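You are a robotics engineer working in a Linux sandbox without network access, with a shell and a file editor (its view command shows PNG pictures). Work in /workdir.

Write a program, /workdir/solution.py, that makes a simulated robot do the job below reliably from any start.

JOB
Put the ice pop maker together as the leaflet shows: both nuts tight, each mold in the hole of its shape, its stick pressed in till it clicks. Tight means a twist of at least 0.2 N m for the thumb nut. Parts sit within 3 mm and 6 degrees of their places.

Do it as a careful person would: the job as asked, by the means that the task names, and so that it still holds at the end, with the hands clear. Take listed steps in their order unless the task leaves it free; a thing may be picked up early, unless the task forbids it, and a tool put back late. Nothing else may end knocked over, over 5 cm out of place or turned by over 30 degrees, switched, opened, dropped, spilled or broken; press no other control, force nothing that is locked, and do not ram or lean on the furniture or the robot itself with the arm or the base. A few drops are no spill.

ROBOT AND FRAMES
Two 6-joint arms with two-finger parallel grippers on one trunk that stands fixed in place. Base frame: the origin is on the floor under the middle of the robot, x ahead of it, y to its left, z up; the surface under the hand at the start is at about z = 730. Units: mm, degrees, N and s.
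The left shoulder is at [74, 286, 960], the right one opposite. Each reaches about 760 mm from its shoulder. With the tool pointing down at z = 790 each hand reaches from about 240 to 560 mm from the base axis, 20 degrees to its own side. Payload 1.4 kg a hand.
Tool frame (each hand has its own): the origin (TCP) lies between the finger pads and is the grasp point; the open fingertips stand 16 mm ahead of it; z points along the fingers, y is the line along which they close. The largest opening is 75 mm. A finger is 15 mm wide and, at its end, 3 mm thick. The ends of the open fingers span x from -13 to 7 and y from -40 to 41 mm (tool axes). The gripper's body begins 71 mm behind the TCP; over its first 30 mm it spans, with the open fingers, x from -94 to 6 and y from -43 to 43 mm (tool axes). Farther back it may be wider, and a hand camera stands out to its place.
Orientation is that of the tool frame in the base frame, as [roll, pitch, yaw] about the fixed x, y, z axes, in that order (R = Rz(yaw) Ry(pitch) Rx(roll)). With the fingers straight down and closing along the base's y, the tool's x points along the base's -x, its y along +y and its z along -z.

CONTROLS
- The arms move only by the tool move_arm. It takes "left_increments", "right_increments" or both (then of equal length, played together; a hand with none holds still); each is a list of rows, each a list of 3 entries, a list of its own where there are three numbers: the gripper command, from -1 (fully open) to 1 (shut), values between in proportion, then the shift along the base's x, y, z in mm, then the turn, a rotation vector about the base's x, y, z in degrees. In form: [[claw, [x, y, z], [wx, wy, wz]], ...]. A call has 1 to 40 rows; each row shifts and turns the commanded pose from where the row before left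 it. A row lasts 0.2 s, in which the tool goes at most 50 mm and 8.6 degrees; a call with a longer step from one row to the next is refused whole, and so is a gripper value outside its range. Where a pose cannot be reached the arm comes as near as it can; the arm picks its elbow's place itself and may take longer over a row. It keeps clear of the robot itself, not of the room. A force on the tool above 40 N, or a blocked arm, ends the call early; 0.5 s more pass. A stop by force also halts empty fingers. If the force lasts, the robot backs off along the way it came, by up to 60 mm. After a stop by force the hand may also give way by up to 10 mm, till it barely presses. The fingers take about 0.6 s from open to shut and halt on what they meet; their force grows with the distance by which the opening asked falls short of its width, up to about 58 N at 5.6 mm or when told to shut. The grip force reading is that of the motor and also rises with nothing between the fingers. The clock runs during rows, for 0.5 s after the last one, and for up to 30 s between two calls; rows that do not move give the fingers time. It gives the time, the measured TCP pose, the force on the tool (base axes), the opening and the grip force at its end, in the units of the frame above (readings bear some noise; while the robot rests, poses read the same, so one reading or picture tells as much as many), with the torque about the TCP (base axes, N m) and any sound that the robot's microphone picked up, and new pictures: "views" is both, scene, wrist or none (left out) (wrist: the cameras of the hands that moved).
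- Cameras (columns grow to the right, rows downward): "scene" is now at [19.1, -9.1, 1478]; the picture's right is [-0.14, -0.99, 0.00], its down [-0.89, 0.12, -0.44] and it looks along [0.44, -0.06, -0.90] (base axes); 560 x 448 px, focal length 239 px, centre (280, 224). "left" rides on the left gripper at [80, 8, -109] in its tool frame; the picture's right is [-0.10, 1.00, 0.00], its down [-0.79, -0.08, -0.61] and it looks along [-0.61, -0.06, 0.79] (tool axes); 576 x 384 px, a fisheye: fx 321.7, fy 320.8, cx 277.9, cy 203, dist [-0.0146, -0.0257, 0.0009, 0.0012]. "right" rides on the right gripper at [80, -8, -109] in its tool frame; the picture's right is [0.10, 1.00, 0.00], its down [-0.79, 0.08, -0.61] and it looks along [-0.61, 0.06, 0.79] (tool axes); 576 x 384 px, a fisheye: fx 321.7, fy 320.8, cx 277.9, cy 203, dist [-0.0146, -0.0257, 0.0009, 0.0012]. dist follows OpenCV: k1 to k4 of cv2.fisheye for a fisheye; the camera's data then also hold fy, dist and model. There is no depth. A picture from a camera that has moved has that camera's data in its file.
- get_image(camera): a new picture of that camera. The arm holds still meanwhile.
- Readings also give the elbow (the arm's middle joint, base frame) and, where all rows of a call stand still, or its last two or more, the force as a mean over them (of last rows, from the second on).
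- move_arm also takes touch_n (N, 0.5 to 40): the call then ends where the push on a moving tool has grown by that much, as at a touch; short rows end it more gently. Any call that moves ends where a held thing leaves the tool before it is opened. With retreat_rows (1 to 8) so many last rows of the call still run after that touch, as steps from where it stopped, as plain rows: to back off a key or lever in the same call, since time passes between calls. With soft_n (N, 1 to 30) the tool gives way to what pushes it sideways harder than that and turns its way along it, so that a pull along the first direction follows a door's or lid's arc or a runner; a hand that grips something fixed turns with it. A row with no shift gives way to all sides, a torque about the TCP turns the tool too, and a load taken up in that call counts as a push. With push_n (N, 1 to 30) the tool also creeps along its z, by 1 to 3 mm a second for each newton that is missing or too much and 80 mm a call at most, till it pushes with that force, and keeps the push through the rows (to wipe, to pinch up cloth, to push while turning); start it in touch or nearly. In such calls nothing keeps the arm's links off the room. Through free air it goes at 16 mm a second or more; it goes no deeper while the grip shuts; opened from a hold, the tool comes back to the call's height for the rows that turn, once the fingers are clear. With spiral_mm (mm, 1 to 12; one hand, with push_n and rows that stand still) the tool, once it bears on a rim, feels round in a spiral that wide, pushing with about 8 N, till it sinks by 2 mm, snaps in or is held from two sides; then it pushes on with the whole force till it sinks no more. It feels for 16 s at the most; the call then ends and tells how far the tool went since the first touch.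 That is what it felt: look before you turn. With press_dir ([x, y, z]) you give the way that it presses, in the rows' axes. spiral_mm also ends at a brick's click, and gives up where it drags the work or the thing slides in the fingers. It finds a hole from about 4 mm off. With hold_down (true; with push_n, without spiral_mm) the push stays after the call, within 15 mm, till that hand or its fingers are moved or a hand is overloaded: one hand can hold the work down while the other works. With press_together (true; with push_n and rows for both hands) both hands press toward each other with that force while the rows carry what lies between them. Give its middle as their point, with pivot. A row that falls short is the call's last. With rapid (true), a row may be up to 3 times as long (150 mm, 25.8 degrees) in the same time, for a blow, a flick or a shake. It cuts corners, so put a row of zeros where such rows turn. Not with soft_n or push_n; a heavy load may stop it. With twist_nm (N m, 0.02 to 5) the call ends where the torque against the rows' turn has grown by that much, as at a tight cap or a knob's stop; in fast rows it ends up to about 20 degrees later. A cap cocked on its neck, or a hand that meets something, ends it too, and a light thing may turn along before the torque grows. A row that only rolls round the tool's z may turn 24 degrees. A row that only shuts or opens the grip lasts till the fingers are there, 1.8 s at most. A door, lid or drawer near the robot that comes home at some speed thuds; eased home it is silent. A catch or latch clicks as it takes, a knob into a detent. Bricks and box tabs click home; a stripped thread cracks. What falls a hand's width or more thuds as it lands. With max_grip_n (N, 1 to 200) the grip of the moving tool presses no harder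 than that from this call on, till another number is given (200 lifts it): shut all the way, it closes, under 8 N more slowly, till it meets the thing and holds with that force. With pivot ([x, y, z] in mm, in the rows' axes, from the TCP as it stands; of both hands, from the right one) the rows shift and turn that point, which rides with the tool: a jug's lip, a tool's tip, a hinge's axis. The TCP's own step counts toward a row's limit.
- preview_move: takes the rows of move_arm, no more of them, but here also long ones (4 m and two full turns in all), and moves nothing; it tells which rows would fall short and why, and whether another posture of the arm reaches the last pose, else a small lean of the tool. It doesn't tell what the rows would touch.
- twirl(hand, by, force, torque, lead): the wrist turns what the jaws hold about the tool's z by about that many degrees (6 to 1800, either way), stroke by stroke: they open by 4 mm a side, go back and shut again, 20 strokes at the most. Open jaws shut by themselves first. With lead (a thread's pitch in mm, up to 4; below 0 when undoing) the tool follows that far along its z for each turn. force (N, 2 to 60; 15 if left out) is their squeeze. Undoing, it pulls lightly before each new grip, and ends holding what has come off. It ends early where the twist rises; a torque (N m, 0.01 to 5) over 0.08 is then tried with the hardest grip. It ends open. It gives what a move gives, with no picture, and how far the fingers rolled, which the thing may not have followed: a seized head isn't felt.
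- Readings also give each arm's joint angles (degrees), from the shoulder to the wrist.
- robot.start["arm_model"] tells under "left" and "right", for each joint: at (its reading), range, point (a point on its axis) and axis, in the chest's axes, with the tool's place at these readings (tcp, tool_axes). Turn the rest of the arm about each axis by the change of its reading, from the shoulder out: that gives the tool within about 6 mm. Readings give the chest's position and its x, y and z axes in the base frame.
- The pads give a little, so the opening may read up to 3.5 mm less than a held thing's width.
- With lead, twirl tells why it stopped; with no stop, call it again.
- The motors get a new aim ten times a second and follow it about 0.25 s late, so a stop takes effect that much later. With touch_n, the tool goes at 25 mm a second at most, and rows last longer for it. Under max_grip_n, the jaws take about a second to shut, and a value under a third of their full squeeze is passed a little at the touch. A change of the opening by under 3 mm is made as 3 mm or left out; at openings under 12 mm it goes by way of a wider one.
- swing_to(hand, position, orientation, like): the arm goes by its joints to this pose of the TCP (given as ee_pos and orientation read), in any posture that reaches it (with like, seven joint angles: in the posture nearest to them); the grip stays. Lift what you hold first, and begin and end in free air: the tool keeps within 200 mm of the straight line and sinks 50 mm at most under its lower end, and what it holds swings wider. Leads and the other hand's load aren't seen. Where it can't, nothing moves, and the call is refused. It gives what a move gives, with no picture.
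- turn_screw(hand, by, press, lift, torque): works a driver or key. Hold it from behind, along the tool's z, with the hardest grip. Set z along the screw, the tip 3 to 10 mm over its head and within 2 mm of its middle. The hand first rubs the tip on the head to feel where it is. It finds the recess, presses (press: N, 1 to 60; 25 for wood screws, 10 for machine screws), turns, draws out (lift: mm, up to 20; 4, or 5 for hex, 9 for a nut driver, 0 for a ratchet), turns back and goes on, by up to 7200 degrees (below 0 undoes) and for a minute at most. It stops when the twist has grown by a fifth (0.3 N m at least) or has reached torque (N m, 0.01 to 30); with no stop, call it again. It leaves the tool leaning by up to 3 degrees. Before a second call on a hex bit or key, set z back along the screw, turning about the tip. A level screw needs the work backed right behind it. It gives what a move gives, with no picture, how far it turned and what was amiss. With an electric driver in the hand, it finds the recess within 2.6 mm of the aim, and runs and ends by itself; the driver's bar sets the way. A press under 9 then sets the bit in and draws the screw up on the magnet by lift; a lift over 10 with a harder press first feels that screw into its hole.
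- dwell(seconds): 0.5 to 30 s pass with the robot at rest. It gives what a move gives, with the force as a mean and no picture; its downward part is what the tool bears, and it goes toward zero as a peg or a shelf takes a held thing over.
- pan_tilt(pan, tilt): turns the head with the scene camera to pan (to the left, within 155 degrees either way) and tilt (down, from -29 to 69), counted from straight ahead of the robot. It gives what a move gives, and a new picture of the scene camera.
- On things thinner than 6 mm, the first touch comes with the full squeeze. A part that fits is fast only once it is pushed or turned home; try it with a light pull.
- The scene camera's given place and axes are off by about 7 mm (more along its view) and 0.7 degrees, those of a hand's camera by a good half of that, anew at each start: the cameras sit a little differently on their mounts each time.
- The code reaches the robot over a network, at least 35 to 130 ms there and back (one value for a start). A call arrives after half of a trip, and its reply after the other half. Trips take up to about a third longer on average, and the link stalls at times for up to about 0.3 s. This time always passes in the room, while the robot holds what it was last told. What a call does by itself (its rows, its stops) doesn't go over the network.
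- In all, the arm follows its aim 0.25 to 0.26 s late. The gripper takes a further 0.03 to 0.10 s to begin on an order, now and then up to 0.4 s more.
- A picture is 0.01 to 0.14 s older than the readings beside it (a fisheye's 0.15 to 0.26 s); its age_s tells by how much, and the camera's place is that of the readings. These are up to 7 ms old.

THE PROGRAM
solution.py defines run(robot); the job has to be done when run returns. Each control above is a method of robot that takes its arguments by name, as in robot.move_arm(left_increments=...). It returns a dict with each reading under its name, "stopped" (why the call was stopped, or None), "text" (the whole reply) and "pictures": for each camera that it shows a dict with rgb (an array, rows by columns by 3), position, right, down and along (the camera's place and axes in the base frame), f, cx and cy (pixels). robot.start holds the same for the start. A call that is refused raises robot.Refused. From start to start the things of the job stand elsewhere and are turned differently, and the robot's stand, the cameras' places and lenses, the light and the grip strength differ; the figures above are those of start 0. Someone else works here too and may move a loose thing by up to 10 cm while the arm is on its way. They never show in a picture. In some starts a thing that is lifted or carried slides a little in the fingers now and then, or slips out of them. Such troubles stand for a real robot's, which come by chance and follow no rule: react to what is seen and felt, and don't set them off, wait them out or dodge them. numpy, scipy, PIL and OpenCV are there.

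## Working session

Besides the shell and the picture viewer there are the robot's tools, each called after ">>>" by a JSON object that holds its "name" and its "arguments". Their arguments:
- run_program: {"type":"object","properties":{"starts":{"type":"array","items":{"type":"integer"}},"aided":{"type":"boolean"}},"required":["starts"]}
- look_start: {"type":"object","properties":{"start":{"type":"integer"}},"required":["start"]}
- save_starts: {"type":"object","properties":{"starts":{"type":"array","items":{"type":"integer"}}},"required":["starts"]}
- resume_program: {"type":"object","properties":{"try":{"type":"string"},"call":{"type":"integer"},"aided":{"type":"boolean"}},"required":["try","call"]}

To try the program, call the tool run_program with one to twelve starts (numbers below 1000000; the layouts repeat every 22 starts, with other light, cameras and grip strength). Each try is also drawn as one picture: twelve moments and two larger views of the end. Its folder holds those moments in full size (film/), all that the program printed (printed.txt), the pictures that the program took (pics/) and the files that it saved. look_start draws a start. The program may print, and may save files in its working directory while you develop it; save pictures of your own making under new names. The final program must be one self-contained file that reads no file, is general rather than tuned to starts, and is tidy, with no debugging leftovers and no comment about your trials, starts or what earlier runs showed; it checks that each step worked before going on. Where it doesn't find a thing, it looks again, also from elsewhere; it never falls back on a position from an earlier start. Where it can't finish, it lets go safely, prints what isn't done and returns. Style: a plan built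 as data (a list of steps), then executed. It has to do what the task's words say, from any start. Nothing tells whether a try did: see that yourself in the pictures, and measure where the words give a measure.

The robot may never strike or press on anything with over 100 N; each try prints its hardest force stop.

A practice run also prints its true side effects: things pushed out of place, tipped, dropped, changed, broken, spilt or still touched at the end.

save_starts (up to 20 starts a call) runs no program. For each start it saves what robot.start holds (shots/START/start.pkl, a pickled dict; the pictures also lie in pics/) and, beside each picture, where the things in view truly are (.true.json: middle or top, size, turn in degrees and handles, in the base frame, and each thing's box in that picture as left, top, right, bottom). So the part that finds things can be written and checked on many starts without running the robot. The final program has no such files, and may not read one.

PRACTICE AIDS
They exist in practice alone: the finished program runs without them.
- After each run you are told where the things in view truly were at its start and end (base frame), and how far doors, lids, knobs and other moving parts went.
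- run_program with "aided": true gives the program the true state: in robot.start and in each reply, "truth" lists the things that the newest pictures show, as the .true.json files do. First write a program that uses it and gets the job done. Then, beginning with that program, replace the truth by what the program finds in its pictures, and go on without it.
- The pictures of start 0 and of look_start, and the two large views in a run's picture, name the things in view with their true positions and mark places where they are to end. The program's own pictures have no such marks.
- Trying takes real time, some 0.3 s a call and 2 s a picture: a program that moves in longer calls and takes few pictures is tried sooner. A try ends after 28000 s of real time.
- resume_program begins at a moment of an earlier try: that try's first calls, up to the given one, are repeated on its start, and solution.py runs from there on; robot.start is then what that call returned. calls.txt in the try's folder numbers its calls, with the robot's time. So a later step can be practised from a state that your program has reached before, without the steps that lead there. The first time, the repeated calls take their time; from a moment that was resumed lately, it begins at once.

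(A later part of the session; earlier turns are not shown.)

>>> {"name": "run_program", "arguments": {"starts": [100,101,102,103,104,105,106,107,108,109,110,111]}}

```text
start 100: the program ran to its end; ended at 1663 s after 871 calls; force stops 0; side effects: none; picture: runs/042_start100/film.png
truly, at the start (base frame, mm): freezer base middle [440.0, -165.0, 747.0], turned -90.0 degrees; end stand middle [390.0, -550.0, 782.0], turned -90.0 degrees; end stand middle [485.0, -550.0, 782.0], turned -90.0 degrees; mold plate middle [390.0, 210.0, 761.0], turned 0.0 degrees; round mold middle [300.0, 100.0, 782.0], turned 0.0 degrees; round mold middle [300.0, 38.0, 782.0], turned 0.0 degrees; square mold middle [390.0, 100.0, 782.0], turned 0.0 degrees; square mold middle [390.0, 38.0, 782.0], turned 0.0 degrees; flat mold middle [480.0, 100.0, 782.0], turned 0.0 degrees; flat mold middle [480.0, 38.0, 782.0], turned 0.0 degrees; thumb nut middle [315.0, -520.0, 747.0], turned -90.0 degrees; thumb nut middle [275.0, -580.0, 747.0], turned -90.0 degrees; round pop stick middle [390.0, -380.0, 800.0], turned -90.0 degrees; round pop stick middle [231.0, -511.0, 754.0], turned -170.0 degrees; square pop stick middle [465.0, -455.0, 800.0], turned -90.0 degrees; square pop stick middle [315.0, -380.0, 800.0], turned -90.0 degrees
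truly, at the end (base frame, mm): freezer base middle [433.0, -161.0, 747.0], turned -87.0 degrees; end stand middle [427.0, -43.0, 794.0], turned -88.0 degrees; end stand middle [439.0, -279.0, 794.0], turned -88.0 degrees; mold plate middle [432.0, -161.0, 831.0], turned -87.0 degrees; round mold middle [387.0, -98.0, 797.0], turned -24.0 degrees; round mold middle [478.0, -225.0, 797.0], turned -56.0 degrees; square mold middle [390.0, -163.0, 797.0], turned -87.0 degrees; square mold middle [475.0, -159.0, 797.0], turned 3.0 degrees; flat mold middle [393.0, -228.0, 797.0], turned -87.0 degrees; flat mold middle [472.0, -92.0, 797.0], turned -87.0 degrees; thumb nut middle [439.0, -279.0, 834.0], turned 123.0 degrees; thumb nut middle [427.0, -43.0, 834.0], turned 113.0 degrees; round pop stick middle [478.0, -225.0, 834.0], turned -87.0 degrees; round pop stick middle [387.0, -98.0, 834.0], turned -86.0 degrees; square pop stick middle [390.0, -163.0, 834.0], turned 95.0 degrees; square pop stick middle [475.0, -159.0, 834.0], turned 93.0 degrees
The right nut is tight, with 0.35 N m.
screw left nut, attempt 1: the nut is not where it was
The left nut is tight, with 0.35 N m.
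The far round stick has clicked.
The far square stick has clicked.
The far flat stick has clicked.
The near round stick has clicked.
The near square stick has clicked.
The near flat stick has clicked.
The ice pop maker is assembled.

start 101: the program ran to its end; ended at 796 s after 306 calls; force stops 0; side effects: pop stand on the floor; picture: runs/042_start101/film.png
truly, at the start (base frame, mm): freezer base middle [540.0, -65.0, 747.0], turned -90.0 degrees; end stand middle [490.0, -450.0, 782.0], turned -90.0 degrees; end stand middle [585.0, -450.0, 782.0], turned -90.0 degrees; mold plate middle [487.0, 313.0, 761.0], turned 0.0 degrees; round mold middle [398.0, 202.0, 782.0], turned 0.0 degrees; round mold middle [423.0, 130.0, 782.0], turned -105.0 degrees; square mold middle [488.0, 203.0, 782.0], turned 0.0 degrees; square mold middle [488.0, 141.0, 782.0], turned 0.0 degrees; flat mold middle [578.0, 203.0, 782.0], turned 0.0 degrees; flat mold middle [578.0, 141.0, 782.0], turned 0.0 degrees; thumb nut middle [376.0, -408.0, 747.0], turned -139.0 degrees; thumb nut middle [427.0, -479.0, 747.0], turned 95.0 degrees; round pop stick middle [490.0, -280.0, 800.0], turned -90.0 degrees; round pop stick middle [294.0, -244.0, 754.0], turned -166.0 degrees; square pop stick middle [565.0, -355.0, 800.0], turned -90.0 degrees; square pop stick middle [315.0, -313.0, 753.0], turned 154.0 degrees
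truly, at the end (base frame, mm): freezer base middle [446.0, -61.0, 747.0], turned -88.0 degrees; end stand middle [314.0, -362.0, 6.0], turned 114.0 degrees; end stand middle [442.0, 57.0, 794.0], turned -88.0 degrees; mold plate middle [487.0, 313.0, 761.0], turned 0.0 degrees; round mold middle [398.0, 202.0, 782.0], turned 0.0 degrees; round mold middle [423.0, 130.0, 782.0], turned -105.0 degrees; square mold middle [488.0, 203.0, 782.0], turned 0.0 degrees; square mold middle [488.0, 141.0, 782.0], turned 0.0 degrees; flat mold middle [578.0, 203.0, 782.0], turned 0.0 degrees; flat mold middle [578.0, 141.0, 782.0], turned 0.0 degrees; thumb nut middle [376.0, -408.0, 747.0], turned -139.0 degrees; thumb nut middle [427.0, -479.0, 747.0], turned 95.0 degrees; round pop stick middle [490.0, -280.0, 800.0], turned -90.0 degrees; round pop stick middle [294.0, -244.0, 754.0], turned -166.0 degrees; square pop stick middle [565.0, -355.0, 800.0], turned -90.0 degrees; square pop stick middle [315.0, -313.0, 753.0], turned 154.0 degrees
place left stand, attempt 1: the stand has slipped out of the right hand
place right stand, attempt 1: no stand is found
place right stand, attempt 2: no stand is found
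place right stand, attempt 3: no stand is found
place right stand, attempt 4: no way is found to bring the stand to its place
place right stand, attempt 5: no way is found to bring the stand to its place
place right stand, attempt 6: no way is found to bring the stand to its place
place right stand, attempt 7: no way is found to bring the stand to its place
place right stand, attempt 8: no way is found to bring the stand to its place
place right stand, attempt 9: no way is found to bring the stand to its place
place right stand, attempt 10: no way is found to bring the stand to its place
place right stand, attempt 11: no way is found to bring the stand to its place
place right stand, attempt 12: no way is found to bring the stand to its place
place right stand, attempt 13: no way is found to bring the stand to its place
place right stand, attempt 14: no way is found to bring the stand to its place
place right stand, attempt 15: no way is found to bring the stand to its place
place right stand, attempt 16: no way is found to bring the stand to its place
place right stand, attempt 17: no way is found to bring the stand to its place
place right stand, attempt 18: no way is found to bring the stand to its place
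Not done: place right stand; place top plate; screw right nut; screw left nut; place far round mold; place far square mold; place far flat mold; place near round mold; place near square mold; place near flat mold; plug far round stick; plug far square stick; plug far flat stick; plug near round stick; plug near square stick; plug near flat stick; put back rack; inspect

start 102: the program ran to its end; ended at 2127 s after 1087 calls; force stops 0; side effects: none; picture: runs/042_start102/film.png
truly, at the start (base frame, mm): freezer base middle [490.0, 35.0, 747.0], turned -90.0 degrees; end stand middle [440.0, -350.0, 782.0], turned -90.0 degrees; end stand middle [535.0, -350.0, 782.0], turned -90.0 degrees; mold plate middle [440.0, 410.0, 761.0], turned 0.0 degrees; round mold middle [350.0, 300.0, 782.0], turned 0.0 degrees; round mold middle [350.0, 238.0, 782.0], turned 0.0 degrees; square mold middle [440.0, 300.0, 782.0], turned 0.0 degrees; square mold middle [440.0, 238.0, 782.0], turned 0.0 degrees; flat mold middle [530.0, 300.0, 782.0], turned 0.0 degrees; flat mold middle [530.0, 238.0, 782.0], turned 0.0 degrees; thumb nut middle [365.0, -320.0, 747.0], turned -90.0 degrees; thumb nut middle [297.0, -347.0, 747.0], turned 44.0 degrees; round pop stick middle [299.0, -229.0, 762.0], turned 80.0 degrees; round pop stick middle [436.0, -185.0, 762.0], turned -70.0 degrees; square pop stick middle [515.0, -255.0, 800.0], turned -90.0 degrees; square pop stick middle [276.0, -115.0, 753.0], turned 123.0 degrees
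truly, at the end (base frame, mm): freezer base middle [450.0, 36.0, 747.0], turned -91.0 degrees; end stand middle [452.0, 154.0, 794.0], turned -92.0 degrees; mold plate middle [450.0, 36.0, 831.0], turned -91.0 degrees; round mold middle [492.0, -30.0, 797.0], turned -90.0 degrees; round mold middle [407.0, 102.0, 797.0], turned 8.0 degrees; square mold middle [407.0, 37.0, 797.0], turned -1.0 degrees; square mold middle [492.0, 36.0, 797.0], turned 89.0 degrees; flat mold middle [494.0, 101.0, 797.0], turned -90.0 degrees; flat mold middle [406.0, -30.0, 797.0], turned -91.0 degrees; thumb nut middle [452.0, 154.0, 834.0], turned 35.0 degrees; thumb nut middle [448.0, -82.0, 834.0], turned -144.0 degrees; round pop stick middle [407.0, 102.0, 834.0], turned -82.0 degrees; round pop stick middle [492.0, -30.0, 834.0], turned -99.0 degrees; square pop stick middle [492.0, 36.0, 834.0], turned -89.0 degrees; square pop stick middle [407.0, 37.0, 834.0], turned -90.0 degrees; flat pop stick middle [493.0, 101.0, 834.0], turned -90.0 degrees
The right nut is tight, with 0.37 N m.
The left nut is tight, with 0.34 N m.
The far round stick has clicked.
The far square stick has clicked.
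The far flat stick has clicked.
The near round stick has clicked.
The near square stick has clicked.
The near flat stick has clicked.
The ice pop maker is assembled.

start 103: the program ran to its end; ended at 1670 s after 848 calls; force stops 0; side effects: none; picture: runs/042_start103/film.png
truly, at the start (base frame, mm): freezer base middle [440.0, -165.0, 747.0], turned -90.0 degrees; end stand middle [390.0, -550.0, 782.0], turned -90.0 degrees; end stand middle [485.0, -550.0, 782.0], turned -90.0 degrees; mold plate middle [390.0, 210.0, 761.0], turned 0.0 degrees; round mold middle [300.0, 100.0, 782.0], turned 0.0 degrees; round mold middle [300.0, 38.0, 782.0], turned 0.0 degrees; square mold middle [390.0, 100.0, 782.0], turned 0.0 degrees; square mold middle [390.0, 38.0, 782.0], turned 0.0 degrees; flat mold middle [480.0, 100.0, 782.0], turned 0.0 degrees; flat mold middle [480.0, 38.0, 782.0], turned 0.0 degrees; thumb nut middle [231.0, -571.0, 739.0], turned -3.0 degrees; thumb nut middle [300.0, -582.0, 747.0], turned -97.0 degrees; round pop stick middle [390.0, -380.0, 800.0], turned -90.0 degrees; round pop stick middle [273.0, -447.0, 799.0], turned -84.0 degrees; square pop stick middle [465.0, -455.0, 800.0], turned -90.0 degrees; square pop stick middle [315.0, -380.0, 800.0], turned -90.0 degrees
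truly, at the end (base frame, mm): freezer base middle [435.0, -162.0, 747.0], turned -88.0 degrees; end stand middle [440.0, -280.0, 794.0], turned -89.0 degrees; mold plate middle [435.0, -162.0, 831.0], turned -88.0 degrees; round mold middle [390.0, -97.0, 797.0], turned -34.0 degrees; round mold middle [480.0, -227.0, 797.0], turned -41.0 degrees; square mold middle [392.0, -163.0, 797.0], turned -88.0 degrees; square mold middle [478.0, -161.0, 797.0], turned -88.0 degrees; flat mold middle [395.0, -229.0, 797.0], turned -88.0 degrees; flat mold middle [475.0, -94.0, 797.0], turned -88.0 degrees; thumb nut middle [431.0, -44.0, 834.0], turned -60.0 degrees; thumb nut middle [440.0, -280.0, 834.0], turned 64.0 degrees; round pop stick middle [480.0, -227.0, 834.0], turned 93.0 degrees; round pop stick middle [390.0, -97.0, 834.0], turned 94.0 degrees; square pop stick middle [392.0, -163.0, 834.0], turned 93.0 degrees; square pop stick middle [478.0, -161.0, 834.0], turned 91.0 degrees; flat pop stick middle [395.0, -229.0, 834.0], turned 92.0 degrees
The right nut is tight, with 0.34 N m.
The left nut is tight, with 0.30 N m.
The far round stick has clicked.
The far square stick has clicked.
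The far flat stick has clicked.
The near round stick has clicked.
The near square stick has clicked.
The near flat stick has clicked.
The ice pop maker is assembled.

start 104: the program ran to its end; ended at 2010 s after 965 calls; force stops 0; side effects: none; picture: runs/042_start104/film.png
truly, at the start (base frame, mm): freezer base middle [540.0, -165.0, 747.0], turned -90.0 degrees; end stand middle [490.0, -550.0, 782.0], turned -90.0 degrees; end stand middle [585.0, -550.0, 782.0], turned -90.0 degrees; mold plate middle [490.0, 210.0, 761.0], turned 0.0 degrees; round mold middle [400.0, 100.0, 782.0], turned 0.0 degrees; round mold middle [400.0, 38.0, 782.0], turned 0.0 degrees; square mold middle [490.0, 100.0, 782.0], turned 0.0 degrees; square mold middle [490.0, 38.0, 782.0], turned 0.0 degrees; flat mold middle [580.0, 100.0, 782.0], turned 0.0 degrees; flat mold middle [580.0, 38.0, 782.0], turned 0.0 degrees; thumb nut middle [360.0, -550.0, 747.0], turned 152.0 degrees; thumb nut middle [419.0, -582.0, 747.0], turned 50.0 degrees; round pop stick middle [490.0, -380.0, 800.0], turned -90.0 degrees; round pop stick middle [415.0, -455.0, 800.0], turned -90.0 degrees; square pop stick middle [561.0, -499.0, 760.0], turned -39.0 degrees; square pop stick middle [358.0, -388.0, 760.0], turned -113.0 degrees
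truly, at the end (base frame, mm): freezer base middle [426.0, -155.0, 747.0], turned -86.0 degrees; end stand middle [417.0, -38.0, 794.0], turned -86.0 degrees; end stand middle [435.0, -273.0, 794.0], turned -86.0 degrees; mold plate middle [426.0, -155.0, 831.0], turned -86.0 degrees; round mold middle [377.0, -93.0, 797.0], turned -52.0 degrees; round mold middle [474.0, -217.0, 797.0], turned -38.0 degrees; square mold middle [383.0, -158.0, 797.0], turned -85.0 degrees; square mold middle [469.0, -152.0, 797.0], turned 4.0 degrees; flat mold middle [464.0, -86.0, 797.0], turned -86.0 degrees; flat mold middle [388.0, -224.0, 797.0], turned 94.0 degrees; thumb nut middle [435.0, -273.0, 834.0], turned -66.0 degrees; thumb nut middle [417.0, -38.0, 834.0], turned 137.0 degrees; round pop stick middle [474.0, -217.0, 834.0], turned 95.0 degrees; round pop stick middle [377.0, -93.0, 834.0], turned 93.0 degrees; square pop stick middle [383.0, -158.0, 834.0], turned 95.0 degrees; square pop stick middle [469.0, -152.0, 834.0], turned 95.0 degrees
draw near base, attempt 1: the base has moved
The right nut is tight, with 0.32 N m.
The left nut is tight, with 0.34 N m.
The far round stick has clicked.
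The far square stick has clicked.
The far flat stick has clicked.
The near round stick has clicked.
plug near square stick, attempt 1: other things lie in the way of the rack
plug near square stick, attempt 2: other things lie in the way of the rack
The near flat stick has clicked.
The near square stick has clicked.
The ice pop maker is assembled.

start 105: the program ran to its end; ended at 1960 s after 1028 calls; force stops 0; side effects: none; picture: runs/042_start105/film.png
truly, at the start (base frame, mm): freezer base middle [390.0, -15.0, 747.0], turned -90.0 degrees; end stand middle [340.0, -400.0, 782.0], turned -90.0 degrees; end stand middle [435.0, -400.0, 782.0], turned -90.0 degrees; mold plate middle [340.0, 360.0, 761.0], turned 0.0 degrees; round mold middle [250.0, 250.0, 782.0], turned 0.0 degrees; round mold middle [206.0, 182.0, 782.0], turned 32.0 degrees; square mold middle [340.0, 250.0, 782.0], turned 0.0 degrees; square mold middle [340.0, 188.0, 782.0], turned 0.0 degrees; flat mold middle [430.0, 250.0, 782.0], turned 0.0 degrees; flat mold middle [430.0, 188.0, 782.0], turned 0.0 degrees; thumb nut middle [186.0, -394.0, 744.0], turned 47.0 degrees; thumb nut middle [256.0, -417.0, 747.0], turned -141.0 degrees; round pop stick middle [340.0, -230.0, 800.0], turned -90.0 degrees; round pop stick middle [205.0, -284.0, 762.0], turned 77.0 degrees; square pop stick middle [409.0, -348.0, 760.0], turned -35.0 degrees; square pop stick middle [199.0, -210.0, 761.0], turned -151.0 degrees
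truly, at the end (base frame, mm): freezer base middle [390.0, -15.0, 747.0], turned -90.0 degrees; end stand middle [390.0, -133.0, 794.0], turned -91.0 degrees; mold plate middle [389.0, -16.0, 831.0], turned -90.0 degrees; round mold middle [432.0, -81.0, 797.0], turned -49.0 degrees; round mold middle [345.0, 50.0, 797.0], turned -29.0 degrees; square mold middle [346.0, -15.0, 797.0], turned -90.0 degrees; square mold middle [433.0, -16.0, 797.0], turned 0.0 degrees; flat mold middle [347.0, -81.0, 797.0], turned -90.0 degrees; flat mold middle [432.0, 51.0, 797.0], turned 90.0 degrees; thumb nut middle [390.0, 103.0, 834.0], turned 164.0 degrees; thumb nut middle [390.0, -133.0, 834.0], turned 91.0 degrees; round pop stick middle [432.0, -81.0, 834.0], turned -90.0 degrees; round pop stick middle [345.0, 50.0, 834.0], turned -90.0 degrees; square pop stick middle [346.0, -15.0, 834.0], turned 90.0 degrees; square pop stick middle [433.0, -16.0, 834.0], turned 89.0 degrees; flat pop stick middle [432.0, 51.0, 834.0], turned -89.0 degrees
The right nut is tight, with 0.37 N m.
screw left nut, attempt 1: the nut has moved
The left nut is tight, with 0.32 N m.
The far round stick has clicked.
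The far square stick has clicked.
The far flat stick has clicked.
The near round stick has clicked.
The near square stick has clicked.
The near flat stick has clicked.
The ice pop maker is assembled.

start 106: the program ran to its end; ended at 1786 s after 899 calls; force stops 0; side effects: none; picture: runs/042_start106/film.png
truly, at the start (base frame, mm): freezer base middle [440.0, -15.0, 747.0], turned -90.0 degrees; end stand middle [390.0, -400.0, 782.0], turned -90.0 degrees; end stand middle [485.0, -400.0, 782.0], turned -90.0 degrees; mold plate middle [390.0, 360.0, 761.0], turned 0.0 degrees; round mold middle [300.0, 250.0, 782.0], turned 0.0 degrees; round mold middle [331.0, 176.0, 782.0], turned -91.0 degrees; square mold middle [390.0, 250.0, 782.0], turned 0.0 degrees; square mold middle [390.0, 188.0, 782.0], turned 0.0 degrees; flat mold middle [480.0, 250.0, 782.0], turned 0.0 degrees; flat mold middle [480.0, 188.0, 782.0], turned 0.0 degrees; thumb nut middle [315.0, -370.0, 747.0], turned -90.0 degrees; thumb nut middle [324.0, -421.0, 747.0], turned 177.0 degrees; round pop stick middle [246.0, -223.0, 762.0], turned -119.0 degrees; round pop stick middle [272.0, -290.0, 799.0], turned -131.0 degrees; square pop stick middle [465.0, -305.0, 800.0], turned -90.0 degrees; square pop stick middle [257.0, -374.0, 760.0], turned -83.0 degrees
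truly, at the end (base frame, mm): freezer base middle [440.0, -15.0, 747.0], turned -90.0 degrees; end stand middle [440.0, -133.0, 794.0], turned -91.0 degrees; mold plate middle [440.0, -15.0, 831.0], turned -90.0 degrees; round mold middle [395.0, 50.0, 797.0], turned -90.0 degrees; round mold middle [483.0, -80.0, 797.0], turned -118.0 degrees; square mold middle [397.0, -15.0, 797.0], turned 1.0 degrees; square mold middle [483.0, -15.0, 797.0], turned 90.0 degrees; flat mold middle [398.0, -82.0, 797.0], turned -90.0 degrees; flat mold middle [482.0, 52.0, 797.0], turned 90.0 degrees; thumb nut middle [440.0, 103.0, 834.0], turned -44.0 degrees; thumb nut middle [440.0, -133.0, 834.0], turned -3.0 degrees; round pop stick middle [395.0, 50.0, 834.0], turned -88.0 degrees; round pop stick middle [483.0, -80.0, 834.0], turned -90.0 degrees; square pop stick middle [483.0, -15.0, 834.0], turned -90.0 degrees; square pop stick middle [397.0, -15.0, 834.0], turned -89.0 degrees; flat pop stick middle [482.0, 51.0, 834.0], turned -91.0 degrees
The right nut is tight, with 0.37 N m.
The left nut is tight, with 0.36 N m.
The far round stick has clicked.
The far square stick has clicked.
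The far flat stick has clicked.
The near round stick has clicked.
The near square stick has clicked.
The near flat stick has clicked.
The ice pop maker is assembled.

start 107: the program ran to its end; ended at 4943 s after 2080 calls; force stops 0; side effects: pop stick round on the floor; pop mold round on the floor; pop stick flat on the floor; picture: runs/042_start107/film.png
truly, at the start (base frame, mm): freezer base middle [540.0, -15.0, 747.0], turned -90.0 degrees; end stand middle [490.0, -400.0, 782.0], turned -90.0 degrees; end stand middle [585.0, -400.0, 782.0], turned -90.0 degrees; mold plate middle [490.0, 360.0, 761.0], turned 0.0 degrees; round mold middle [400.0, 250.0, 782.0], turned 0.0 degrees; round mold middle [362.0, 187.0, 782.0], turned -98.0 degrees; square mold middle [490.0, 250.0, 782.0], turned 0.0 degrees; square mold middle [490.0, 188.0, 782.0], turned 0.0 degrees; flat mold middle [580.0, 250.0, 782.0], turned 0.0 degrees; flat mold middle [580.0, 188.0, 782.0], turned 0.0 degrees; thumb nut middle [422.0, -421.0, 747.0], turned 78.0 degrees; thumb nut middle [334.0, -254.0, 744.0], turned -161.0 degrees; round pop stick middle [490.0, -230.0, 800.0], turned -90.0 degrees; round pop stick middle [445.0, -357.0, 762.0], turned -112.0 degrees; square pop stick middle [565.0, -305.0, 800.0], turned -90.0 degrees; square pop stick middle [360.0, -205.0, 760.0], turned -92.0 degrees
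truly, at the end (base frame, mm): freezer base middle [450.0, -19.0, 747.0], turned -89.0 degrees; end stand middle [448.0, 99.0, 794.0], turned -90.0 degrees; end stand middle [451.0, -138.0, 794.0], turned -89.0 degrees; mold plate middle [449.0, -19.0, 831.0], turned -89.0 degrees; round mold middle [405.0, 45.0, 797.0], turned -27.0 degrees; round mold middle [95.0, -618.0, 21.0], turned -93.0 degrees; square mold middle [406.0, -20.0, 797.0], turned 1.0 degrees; square mold middle [492.0, -19.0, 797.0], turned 92.0 degrees; flat mold middle [491.0, 47.0, 797.0], turned -90.0 degrees; flat mold middle [407.0, -86.0, 797.0], turned -89.0 degrees; thumb nut middle [451.0, -138.0, 834.0], turned -173.0 degrees; thumb nut middle [448.0, 99.0, 834.0], turned -62.0 degrees; round pop stick middle [131.0, -620.0, 25.0], turned -89.0 degrees; round pop stick middle [418.0, -427.0, 762.0], turned -64.0 degrees; square pop stick middle [492.0, -19.0, 834.0], turned -88.0 degrees; square pop stick middle [359.0, -205.0, 760.0], turned -90.0 degrees
place left stand, attempt 1: the stand does not go in
place left stand, attempt 2: the stand does not go in
place left stand, attempt 3: the stand has moved
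The right nut is tight, with 0.39 N m.
The left nut is tight, with 0.35 N m.
The far round stick has clicked.
The far square stick has clicked.
The far flat stick has clicked.
plug near round stick, attempt 1: the round stick is not where it was
plug near round stick, attempt 2: the round stick is not where it was
plug far round stick, attempt 2: the round mold is not where it was
place far round mold, attempt 2: no round mold is found
place far round mold, attempt 3: no round mold is found
place far round mold, attempt 4: no round mold is found
place far round mold, attempt 5: no round mold is found
place far round mold, attempt 6: no round mold is found
place far round mold, attempt 7: no round mold is found
place far round mold, attempt 8: no round mold is found
place far round mold, attempt 9: no round mold is found
place far round mold, attempt 10: no round mold is found
place far round mold, attempt 11: no round mold is found
place far round mold, attempt 12: no round mold is found
place far round mold, attempt 13: no round mold is found
place far round mold, attempt 14: no round mold is found
place far round mold, attempt 15: no round mold is found
place far round mold, attempt 16: no round mold is found
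place far round mold, attempt 17: no round mold is found
place far round mold, attempt 18: no round mold is found
Not done: place far round mold; plug far round stick; plug near round stick; plug near square stick; plug near flat stick; put back rack; inspect

start 108: the program ran to its end; ended at 2192 s after 1060 calls; force stops 0; side effects: none; picture: runs/042_start108/film.png
truly, at the start (base frame, mm): freezer base middle [390.0, -115.0, 747.0], turned -90.0 degrees; end stand middle [340.0, -500.0, 782.0], turned -90.0 degrees; end stand middle [435.0, -500.0, 782.0], turned -90.0 degrees; mold plate middle [340.0, 260.0, 761.0], turned 0.0 degrees; round mold middle [250.0, 150.0, 782.0], turned 0.0 degrees; round mold middle [250.0, 88.0, 782.0], turned 0.0 degrees; square mold middle [340.0, 150.0, 782.0], turned 0.0 degrees; square mold middle [340.0, 88.0, 782.0], turned 0.0 degrees; flat mold middle [430.0, 150.0, 782.0], turned 0.0 degrees; flat mold middle [430.0, 88.0, 782.0], turned 0.0 degrees; thumb nut middle [268.0, -534.0, 747.0], turned -159.0 degrees; thumb nut middle [211.0, -513.0, 747.0], turned 74.0 degrees; round pop stick middle [270.0, -454.0, 762.0], turned 109.0 degrees; round pop stick middle [206.0, -355.0, 762.0], turned 92.0 degrees; square pop stick middle [200.0, -438.0, 760.0], turned -29.0 degrees; square pop stick middle [404.0, -446.0, 760.0], turned 128.0 degrees
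truly, at the end (base frame, mm): freezer base middle [394.0, -113.0, 747.0], turned -88.0 degrees; end stand middle [390.0, 5.0, 794.0], turned -89.0 degrees; end stand middle [398.0, -231.0, 794.0], turned -89.0 degrees; mold plate middle [393.0, -113.0, 831.0], turned -88.0 degrees; round mold middle [348.0, -49.0, 797.0], turned -45.0 degrees; round mold middle [439.0, -178.0, 797.0], turned -59.0 degrees; square mold middle [350.0, -114.0, 797.0], turned 2.0 degrees; square mold middle [437.0, -113.0, 797.0], turned -88.0 degrees; flat mold middle [352.0, -180.0, 797.0], turned 92.0 degrees; flat mold middle [435.0, -46.0, 797.0], turned -89.0 degrees; thumb nut middle [398.0, -231.0, 834.0], turned -30.0 degrees; thumb nut middle [390.0, 5.0, 834.0], turned -15.0 degrees; round pop stick middle [439.0, -178.0, 834.0], turned 91.0 degrees; round pop stick middle [348.0, -49.0, 834.0], turned -87.0 degrees; square pop stick middle [350.0, -114.0, 834.0], turned -88.0 degrees; square pop stick middle [437.0, -113.0, 834.0], turned -88.0 degrees
The right nut is tight, with 0.39 N m.
The left nut is tight, with 0.36 N m.
plug far round stick, attempt 1: the round stick does not go in
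The far round stick has clicked.
The far square stick has clicked.
The far flat stick has clicked.
The near round stick has clicked.
The near square stick has clicked.
The near flat stick has clicked.
The ice pop maker is assembled.

start 109: the program ran to its end; ended at 2027 s after 984 calls; force stops 0; side effects: none; picture: runs/042_start109/film.png
truly, at the start (base frame, mm): freezer base middle [440.0, -115.0, 747.0], turned -90.0 degrees; end stand middle [379.0, -502.0, 782.0], turned -91.0 degrees; end stand middle [474.0, -504.0, 782.0], turned -91.0 degrees; mold plate middle [390.0, 260.0, 761.0], turned 0.0 degrees; round mold middle [300.0, 150.0, 782.0], turned 0.0 degrees; round mold middle [328.0, 68.0, 782.0], turned -13.0 degrees; square mold middle [390.0, 150.0, 782.0], turned 0.0 degrees; square mold middle [390.0, 88.0, 782.0], turned 0.0 degrees; flat mold middle [480.0, 150.0, 782.0], turned 0.0 degrees; flat mold middle [480.0, 88.0, 782.0], turned 0.0 degrees; thumb nut middle [222.0, -304.0, 743.0], turned -99.0 degrees; thumb nut middle [276.0, -500.0, 747.0], turned 83.0 degrees; round pop stick middle [381.0, -332.0, 800.0], turned -91.0 degrees; round pop stick middle [244.0, -427.0, 762.0], turned 145.0 degrees; square pop stick middle [455.0, -409.0, 800.0], turned -91.0 degrees; square pop stick middle [306.0, -331.0, 800.0], turned -91.0 degrees
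truly, at the end (base frame, mm): freezer base middle [419.0, -108.0, 747.0], turned -87.0 degrees; end stand middle [426.0, -225.0, 794.0], turned -88.0 degrees; mold plate middle [419.0, -108.0, 831.0], turned -87.0 degrees; round mold middle [373.0, -45.0, 797.0], turned 3.0 degrees; round mold middle [466.0, -171.0, 797.0], turned -72.0 degrees; square mold middle [376.0, -110.0, 797.0], turned 3.0 degrees; square mold middle [462.0, -106.0, 797.0], turned -87.0 degrees; flat mold middle [458.0, -40.0, 797.0], turned -87.0 degrees; flat mold middle [380.0, -176.0, 797.0], turned 93.0 degrees; thumb nut middle [414.0, 10.0, 834.0], turned 115.0 degrees; thumb nut middle [426.0, -225.0, 834.0], turned 26.0 degrees; round pop stick middle [466.0, -171.0, 834.0], turned 96.0 degrees; round pop stick middle [373.0, -45.0, 834.0], turned -87.0 degrees; square pop stick middle [376.0, -110.0, 834.0], turned 93.0 degrees; square pop stick middle [462.0, -106.0, 834.0], turned 93.0 degrees; flat pop stick middle [458.0, -39.0, 835.0], turned 92.0 degrees
The right nut is tight, with 0.34 N m.
The left nut is tight, with 0.35 N m.
The far round stick has clicked.
The far square stick has clicked.
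The far flat stick has clicked.
The near round stick has clicked.
The near square stick has clicked.
The near flat stick has clicked.
The ice pop maker is assembled.

start 110: the program ran to its end; ended at 2113 s after 974 calls; force stops 0; side effects: none; picture: runs/042_start110/film.png
truly, at the start (base frame, mm): freezer base middle [440.0, -65.0, 747.0], turned -90.0 degrees; end stand middle [390.0, -450.0, 782.0], turned -90.0 degrees; end stand middle [485.0, -450.0, 782.0], turned -90.0 degrees; mold plate middle [390.0, 310.0, 761.0], turned 0.0 degrees; round mold middle [300.0, 200.0, 782.0], turned 0.0 degrees; round mold middle [300.0, 138.0, 782.0], turned 0.0 degrees; square mold middle [390.0, 200.0, 782.0], turned 0.0 degrees; square mold middle [390.0, 138.0, 782.0], turned 0.0 degrees; flat mold middle [480.0, 200.0, 782.0], turned 0.0 degrees; flat mold middle [480.0, 138.0, 782.0], turned 0.0 degrees; thumb nut middle [253.0, -460.0, 747.0], turned -173.0 degrees; thumb nut middle [247.0, -303.0, 747.0], turned -158.0 degrees; round pop stick middle [397.0, -408.0, 762.0], turned -39.0 degrees; round pop stick middle [243.0, -398.0, 761.0], turned -180.0 degrees; square pop stick middle [465.0, -355.0, 800.0], turned -90.0 degrees; square pop stick middle [200.0, -249.0, 753.0], turned 176.0 degrees
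truly, at the end (base frame, mm): freezer base middle [440.0, -65.0, 747.0], turned -90.0 degrees; end stand middle [440.0, 53.0, 794.0], turned -91.0 degrees; end stand middle [440.0, -183.0, 794.0], turned -91.0 degrees; mold plate middle [440.0, -65.0, 831.0], turned -90.0 degrees; round mold middle [396.0, -1.0, 797.0], turned 31.0 degrees; round mold middle [484.0, -132.0, 797.0], turned -29.0 degrees; square mold middle [397.0, -65.0, 797.0], turned -90.0 degrees; square mold middle [483.0, -65.0, 797.0], turned 1.0 degrees; flat mold middle [483.0, 2.0, 797.0], turned -90.0 degrees; flat mold middle [398.0, -131.0, 797.0], turned 89.0 degrees; thumb nut middle [440.0, -183.0, 834.0], turned 13.0 degrees; thumb nut middle [440.0, 53.0, 834.0], turned 94.0 degrees; round pop stick middle [484.0, -132.0, 834.0], turned -90.0 degrees; round pop stick middle [396.0, -1.0, 834.0], turned -90.0 degrees; square pop stick middle [483.0, -65.0, 834.0], turned 91.0 degrees; square pop stick middle [397.0, -65.0, 834.0], turned 90.0 degrees
The right nut is tight, with 0.35 N m.
The left nut is tight, with 0.35 N m.
The far round stick has clicked.
The far square stick has clicked.
The far flat stick has clicked.
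The near round stick has clicked.
The near square stick has clicked.
The near flat stick has clicked.
The ice pop maker is assembled.

start 111: the program ran to its end; ended at 1612 s after 840 calls; force stops 0; side effects: none; picture: runs/042_start111/film.png
truly, at the start (base frame, mm): freezer base middle [490.0, -65.0, 747.0], turned -90.0 degrees; end stand middle [440.0, -450.0, 782.0], turned -90.0 degrees; end stand middle [535.0, -450.0, 782.0], turned -90.0 degrees; mold plate middle [440.0, 310.0, 761.0], turned 0.0 degrees; round mold middle [350.0, 200.0, 782.0], turned 0.0 degrees; round mold middle [350.0, 138.0, 782.0], turned 0.0 degrees; square mold middle [440.0, 200.0, 782.0], turned 0.0 degrees; square mold middle [440.0, 138.0, 782.0], turned 0.0 degrees; flat mold middle [530.0, 200.0, 782.0], turned 0.0 degrees; flat mold middle [530.0, 138.0, 782.0], turned 0.0 degrees; thumb nut middle [344.0, -421.0, 747.0], turned 93.0 degrees; thumb nut middle [282.0, -386.0, 744.0], turned -65.0 degrees; round pop stick middle [297.0, -236.0, 762.0], turned 90.0 degrees; round pop stick middle [365.0, -355.0, 800.0], turned -90.0 degrees; square pop stick middle [515.0, -355.0, 800.0], turned -90.0 degrees; square pop stick middle [365.0, -280.0, 800.0], turned -90.0 degrees
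truly, at the end (base frame, mm): freezer base middle [436.0, -62.0, 747.0], turned -87.0 degrees; end stand middle [429.0, 56.0, 794.0], turned -87.0 degrees; end stand middle [443.0, -180.0, 794.0], turned -87.0 degrees; mold plate middle [436.0, -63.0, 831.0], turned -86.0 degrees; round mold middle [389.0, 0.0, 797.0], turned -57.0 degrees; round mold middle [483.0, -126.0, 797.0], turned -38.0 degrees; square mold middle [393.0, -66.0, 797.0], turned 4.0 degrees; square mold middle [479.0, -60.0, 797.0], turned 94.0 degrees; flat mold middle [474.0, 7.0, 797.0], turned -87.0 degrees; flat mold middle [399.0, -131.0, 797.0], turned -86.0 degrees; thumb nut middle [443.0, -180.0, 834.0], turned -88.0 degrees; thumb nut middle [429.0, 56.0, 834.0], turned -37.0 degrees; round pop stick middle [389.0, 0.0, 834.0], turned -85.0 degrees; round pop stick middle [483.0, -126.0, 834.0], turned 94.0 degrees; square pop stick middle [393.0, -66.0, 834.0], turned 94.0 degrees; square pop stick middle [479.0, -60.0, 834.0], turned -87.0 degrees
The right nut is tight, with 0.38 N m.
The left nut is tight, with 0.30 N m.
The far round stick has clicked.
The far square stick has clicked.
The far flat stick has clicked.
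The near round stick has clicked.
The near square stick has clicked.
The near flat stick has clicked.
The ice pop maker is assembled.
```

```bash
cd /workdir; ls runs/042_start107/film runs/042_start101/film | tr '\n' ' '; ls runs/042_start107/pics | grep png | tr '\n' ' ' | sed 's/.png//g; s/_right/r/g; s/_left/l/g; s/_scene/s/g' | cut -c1-2600; echo; cat runs/042_start107/pics/$(ls runs/042_start107/pics | grep json | sed -n 100p)
```

```text
runs/042_start101/film: 00_0s.png 01_22s.png 02_91s.png 03_118s.png 04_172s.png 05_220s.png 06_304s.png 07_364s.png 08_495s.png 09_577s.png 10_755s.png 11_796s.png  runs/042_start107/film: 00_0s.png 01_239s.png 02_1107s.png 03_1996s.png 04_2614s.png 05_3177s.png 06_3569s.png 07_4104s.png 08_4292s.png 09_4479s.png 10_4746s.png 11_4943s.png 000l 000r 000s 006s 009l 012l 014l 017l 021r 024r 026r 029r 032r 034r 039l 051l 056r 067r 070r 081r 085r 092r 095r 1001l 1009l 1026l 1029r 1033s 1035r 1037r 1039r 1043s 1045r 1047r 1049r 1053s 1055l 1057l 1059l 1061l 1063l 1066r 1068r 1070r 1072r 1074r 1076r 1080s 1082l 1084l 1086l 1089r 1091r 1093r 1095r 109r 1101r 1121r 1123r 1126s 1128l 1130l 1132l 1135r 1137r 1139r 1142s 1144l 1146l 1148l 1150l 1152l 1155r 1157r 1159r 1161r 1163r 1166s 1168l 1170l 1172l 1174l 1176l 1179r 1181r 1183r 1185r 1187r 1190s 1192l 1194l 1196l 1198l 1200l 1203r 1205r 1207r 1209r 1211r 1214s 1216l 1218l 1220l 1222l 1224l 1227r 1229r 1231r 1233r 1235r 1238s 1240l 1242l 1244l 1246l 1248l 1251r 1253r 1255r 1257r 1259r 1262s 1264l 1266l 1268l 1270l 1272l 1275r 1277r 1279r 1281r 1283r 1285r 1291r 1295s 1297l 1299l 1301l 1303l 1305l 1308r 130r 1310r 1312r 1314r 1316r 1320s 1322l 1324l 1326l 1328l 1330l 1333r 1335r 1337r 1339r 1341r 1345s 1347l 1349l 1351l 1353l 1355l 1358r 1360r 1362r 1364r 1366r 1370s 1372l 1374l 1376l 1378l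 1380l 1383r 1385r 1387r 1389r 1391r 1395s 1397l 1399l 1401l 1403l 1405l 1408r 1410r 1412r 1414r 1416r 1420s 1422l 1424l 1426l 1428l 1430l 1433r 1435r 1437r 1439r 1441r 1445s 1447l 1449l 1451l 1453l 1455l 1458r 1460r 1462r 1464r 1466r 146r 1470s 1472l 1474l 1476l 1478l 1480l 1483r 1485r 1487r 1489r 1491r 1495s 1497l 1499l 1501l 1503l 1505l 1508r 1510r 1512r 1514r 1516r 1520s 1522l 1524l 1526l 1528l 1530l 1533r 1535r 1537r 1539r 1541r 1545s 1547l 1549l 1551l 1553l 1555l 1558r 1560r 1562r 1564r 1566r 1570s 1572l 1574l 1576l 1578l 1580l 1583r 1585r 1587r 1589r 1591r 1595s 1597l 1599l 159r 1601l 1603l 1605l 1608r 1610r 1612r 1614r 1616r 1620s 1622l 1624l 1626l 1628l 1630l 1633r 1635r 1637r 1639r 1641r 1645s 1647l 1649l 1651l 1653l 1655l 1658r 1660r 1662r 1664r 1666r 1670s 1672l 1674l 1676l 1678l 1680l 1683r 1685r 1687r 1689r 1691r 1695s 1697l 1699l 1701l 1703l 1705l 1708r 1710r 1712r 1714r 1716r 1720s 1722l 1724l 1726l 1728l 1730l 1733r 1735r 1737r 1739r 1741r 1745s 1747l 1749l 1751l 1753l 1755l 1758r 1760r 1762r 1764r 1766r 1770s 1772l 1774l 1776l 1778l 1780l 1783r 1785r 1787r 1789r 178r 1791r 1795s 1797l 1799l 1801l 1803l 1805l 1808r 1810r 1812r 1814r 1816r 1820s 1822l 1824l 1826l 1828l 1830l 1833r 1835r 1837r 1839r 1841r 1845s 1847l 1849l 1851l 1853l 1855l 1858r 1860r 1862r 1864r 1866r 1870s 1872l 1874l 1876l 1878l 1880l 1883r 1885r 1887r 1889r 1891r 1895s 1897l 1899l 1901l 1903l 1905l 1908r 1910r 1912r 1914r 1916r 1920s 1922l 1924l 1926l 1928l 192r 1930l 1933r 1935r 1937r 1939r 1941r 1945s 1947l 1949l 1951l 1953l 1955l 1958r 1960r 1962r 1964r 1966r 1970s 1972l 1

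{"position": [24.8, -0.1, 1482.5], "right": [-0.0006, -1.0, 0.0], "down": [-0.866, 0.0005, -0.5001], "along": [0.5001, -0.0003, -0.866], "f": 260.2, "cx": 280.0, "cy": 224.0, "age_s": 0.029}
```

View /workdir/runs/042_start107/film.png

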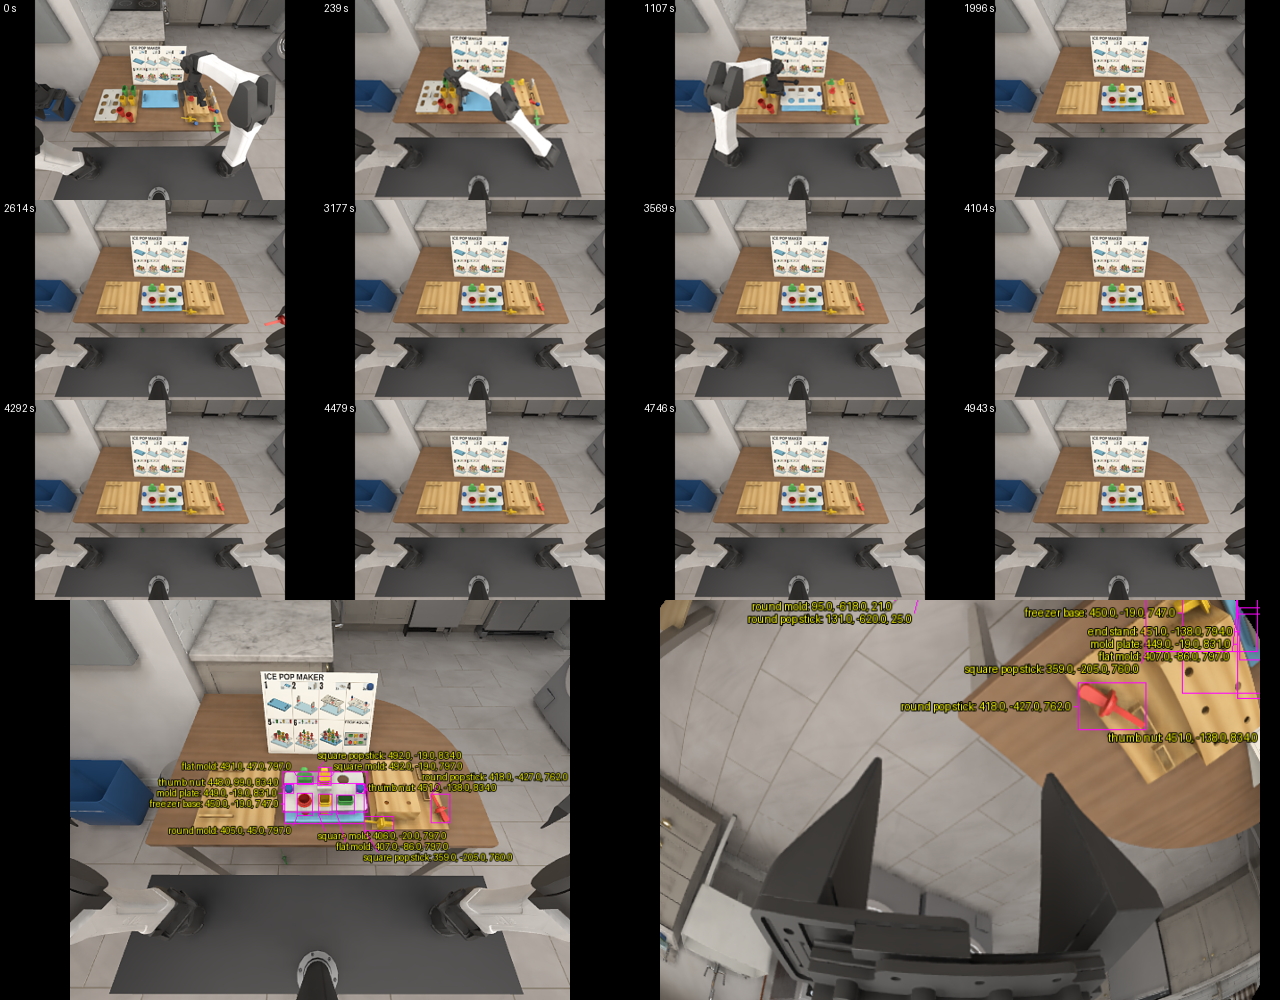

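```bash
cd /workdir; cmp solution.py dev/clean_042.py && echo same; ls runs/042_start107; cat runs/042_start107/printed.txt | head -80
```

```text
same
calls.txt
film
film.png
pics
printed.txt
solution.py
place left stand, attempt 1: the stand does not go in
place left stand, attempt 2: the stand does not go in
place left stand, attempt 3: the stand has moved
The right nut is tight, with 0.39 N m.
The left nut is tight, with 0.35 N m.
The far round stick has clicked.
The far square stick has clicked.
The far flat stick has clicked.
plug near round stick, attempt 1: the round stick is not where it was
plug near round stick, attempt 2: the round stick is not where it was
plug far round stick, attempt 2: the round mold is not where it was
place far round mold, attempt 2: no round mold is found
place far round mold, attempt 3: no round mold is found
place far round mold, attempt 4: no round mold is found
place far round mold, attempt 5: no round mold is found
place far round mold, attempt 6: no round mold is found
place far round mold, attempt 7: no round mold is found
place far round mold, attempt 8: no round mold is found
place far round mold, attempt 9: no round mold is found
place far round mold, attempt 10: no round mold is found
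place far round mold, attempt 11: no round mold is found
place far round mold, attempt 12: no round mold is found
place far round mold, attempt 13: no round mold is found
place far round mold, attempt 14: no round mold is found
place far round mold, attempt 15: no round mold is found
place far round mold, attempt 16: no round mold is found
place far round mold, attempt 17: no round mold is found
place far round mold, attempt 18: no round mold is found
Not done: place far round mold; plug far round stick; plug near round stick; plug near square stick; plug near flat stick; put back rack; inspect
```

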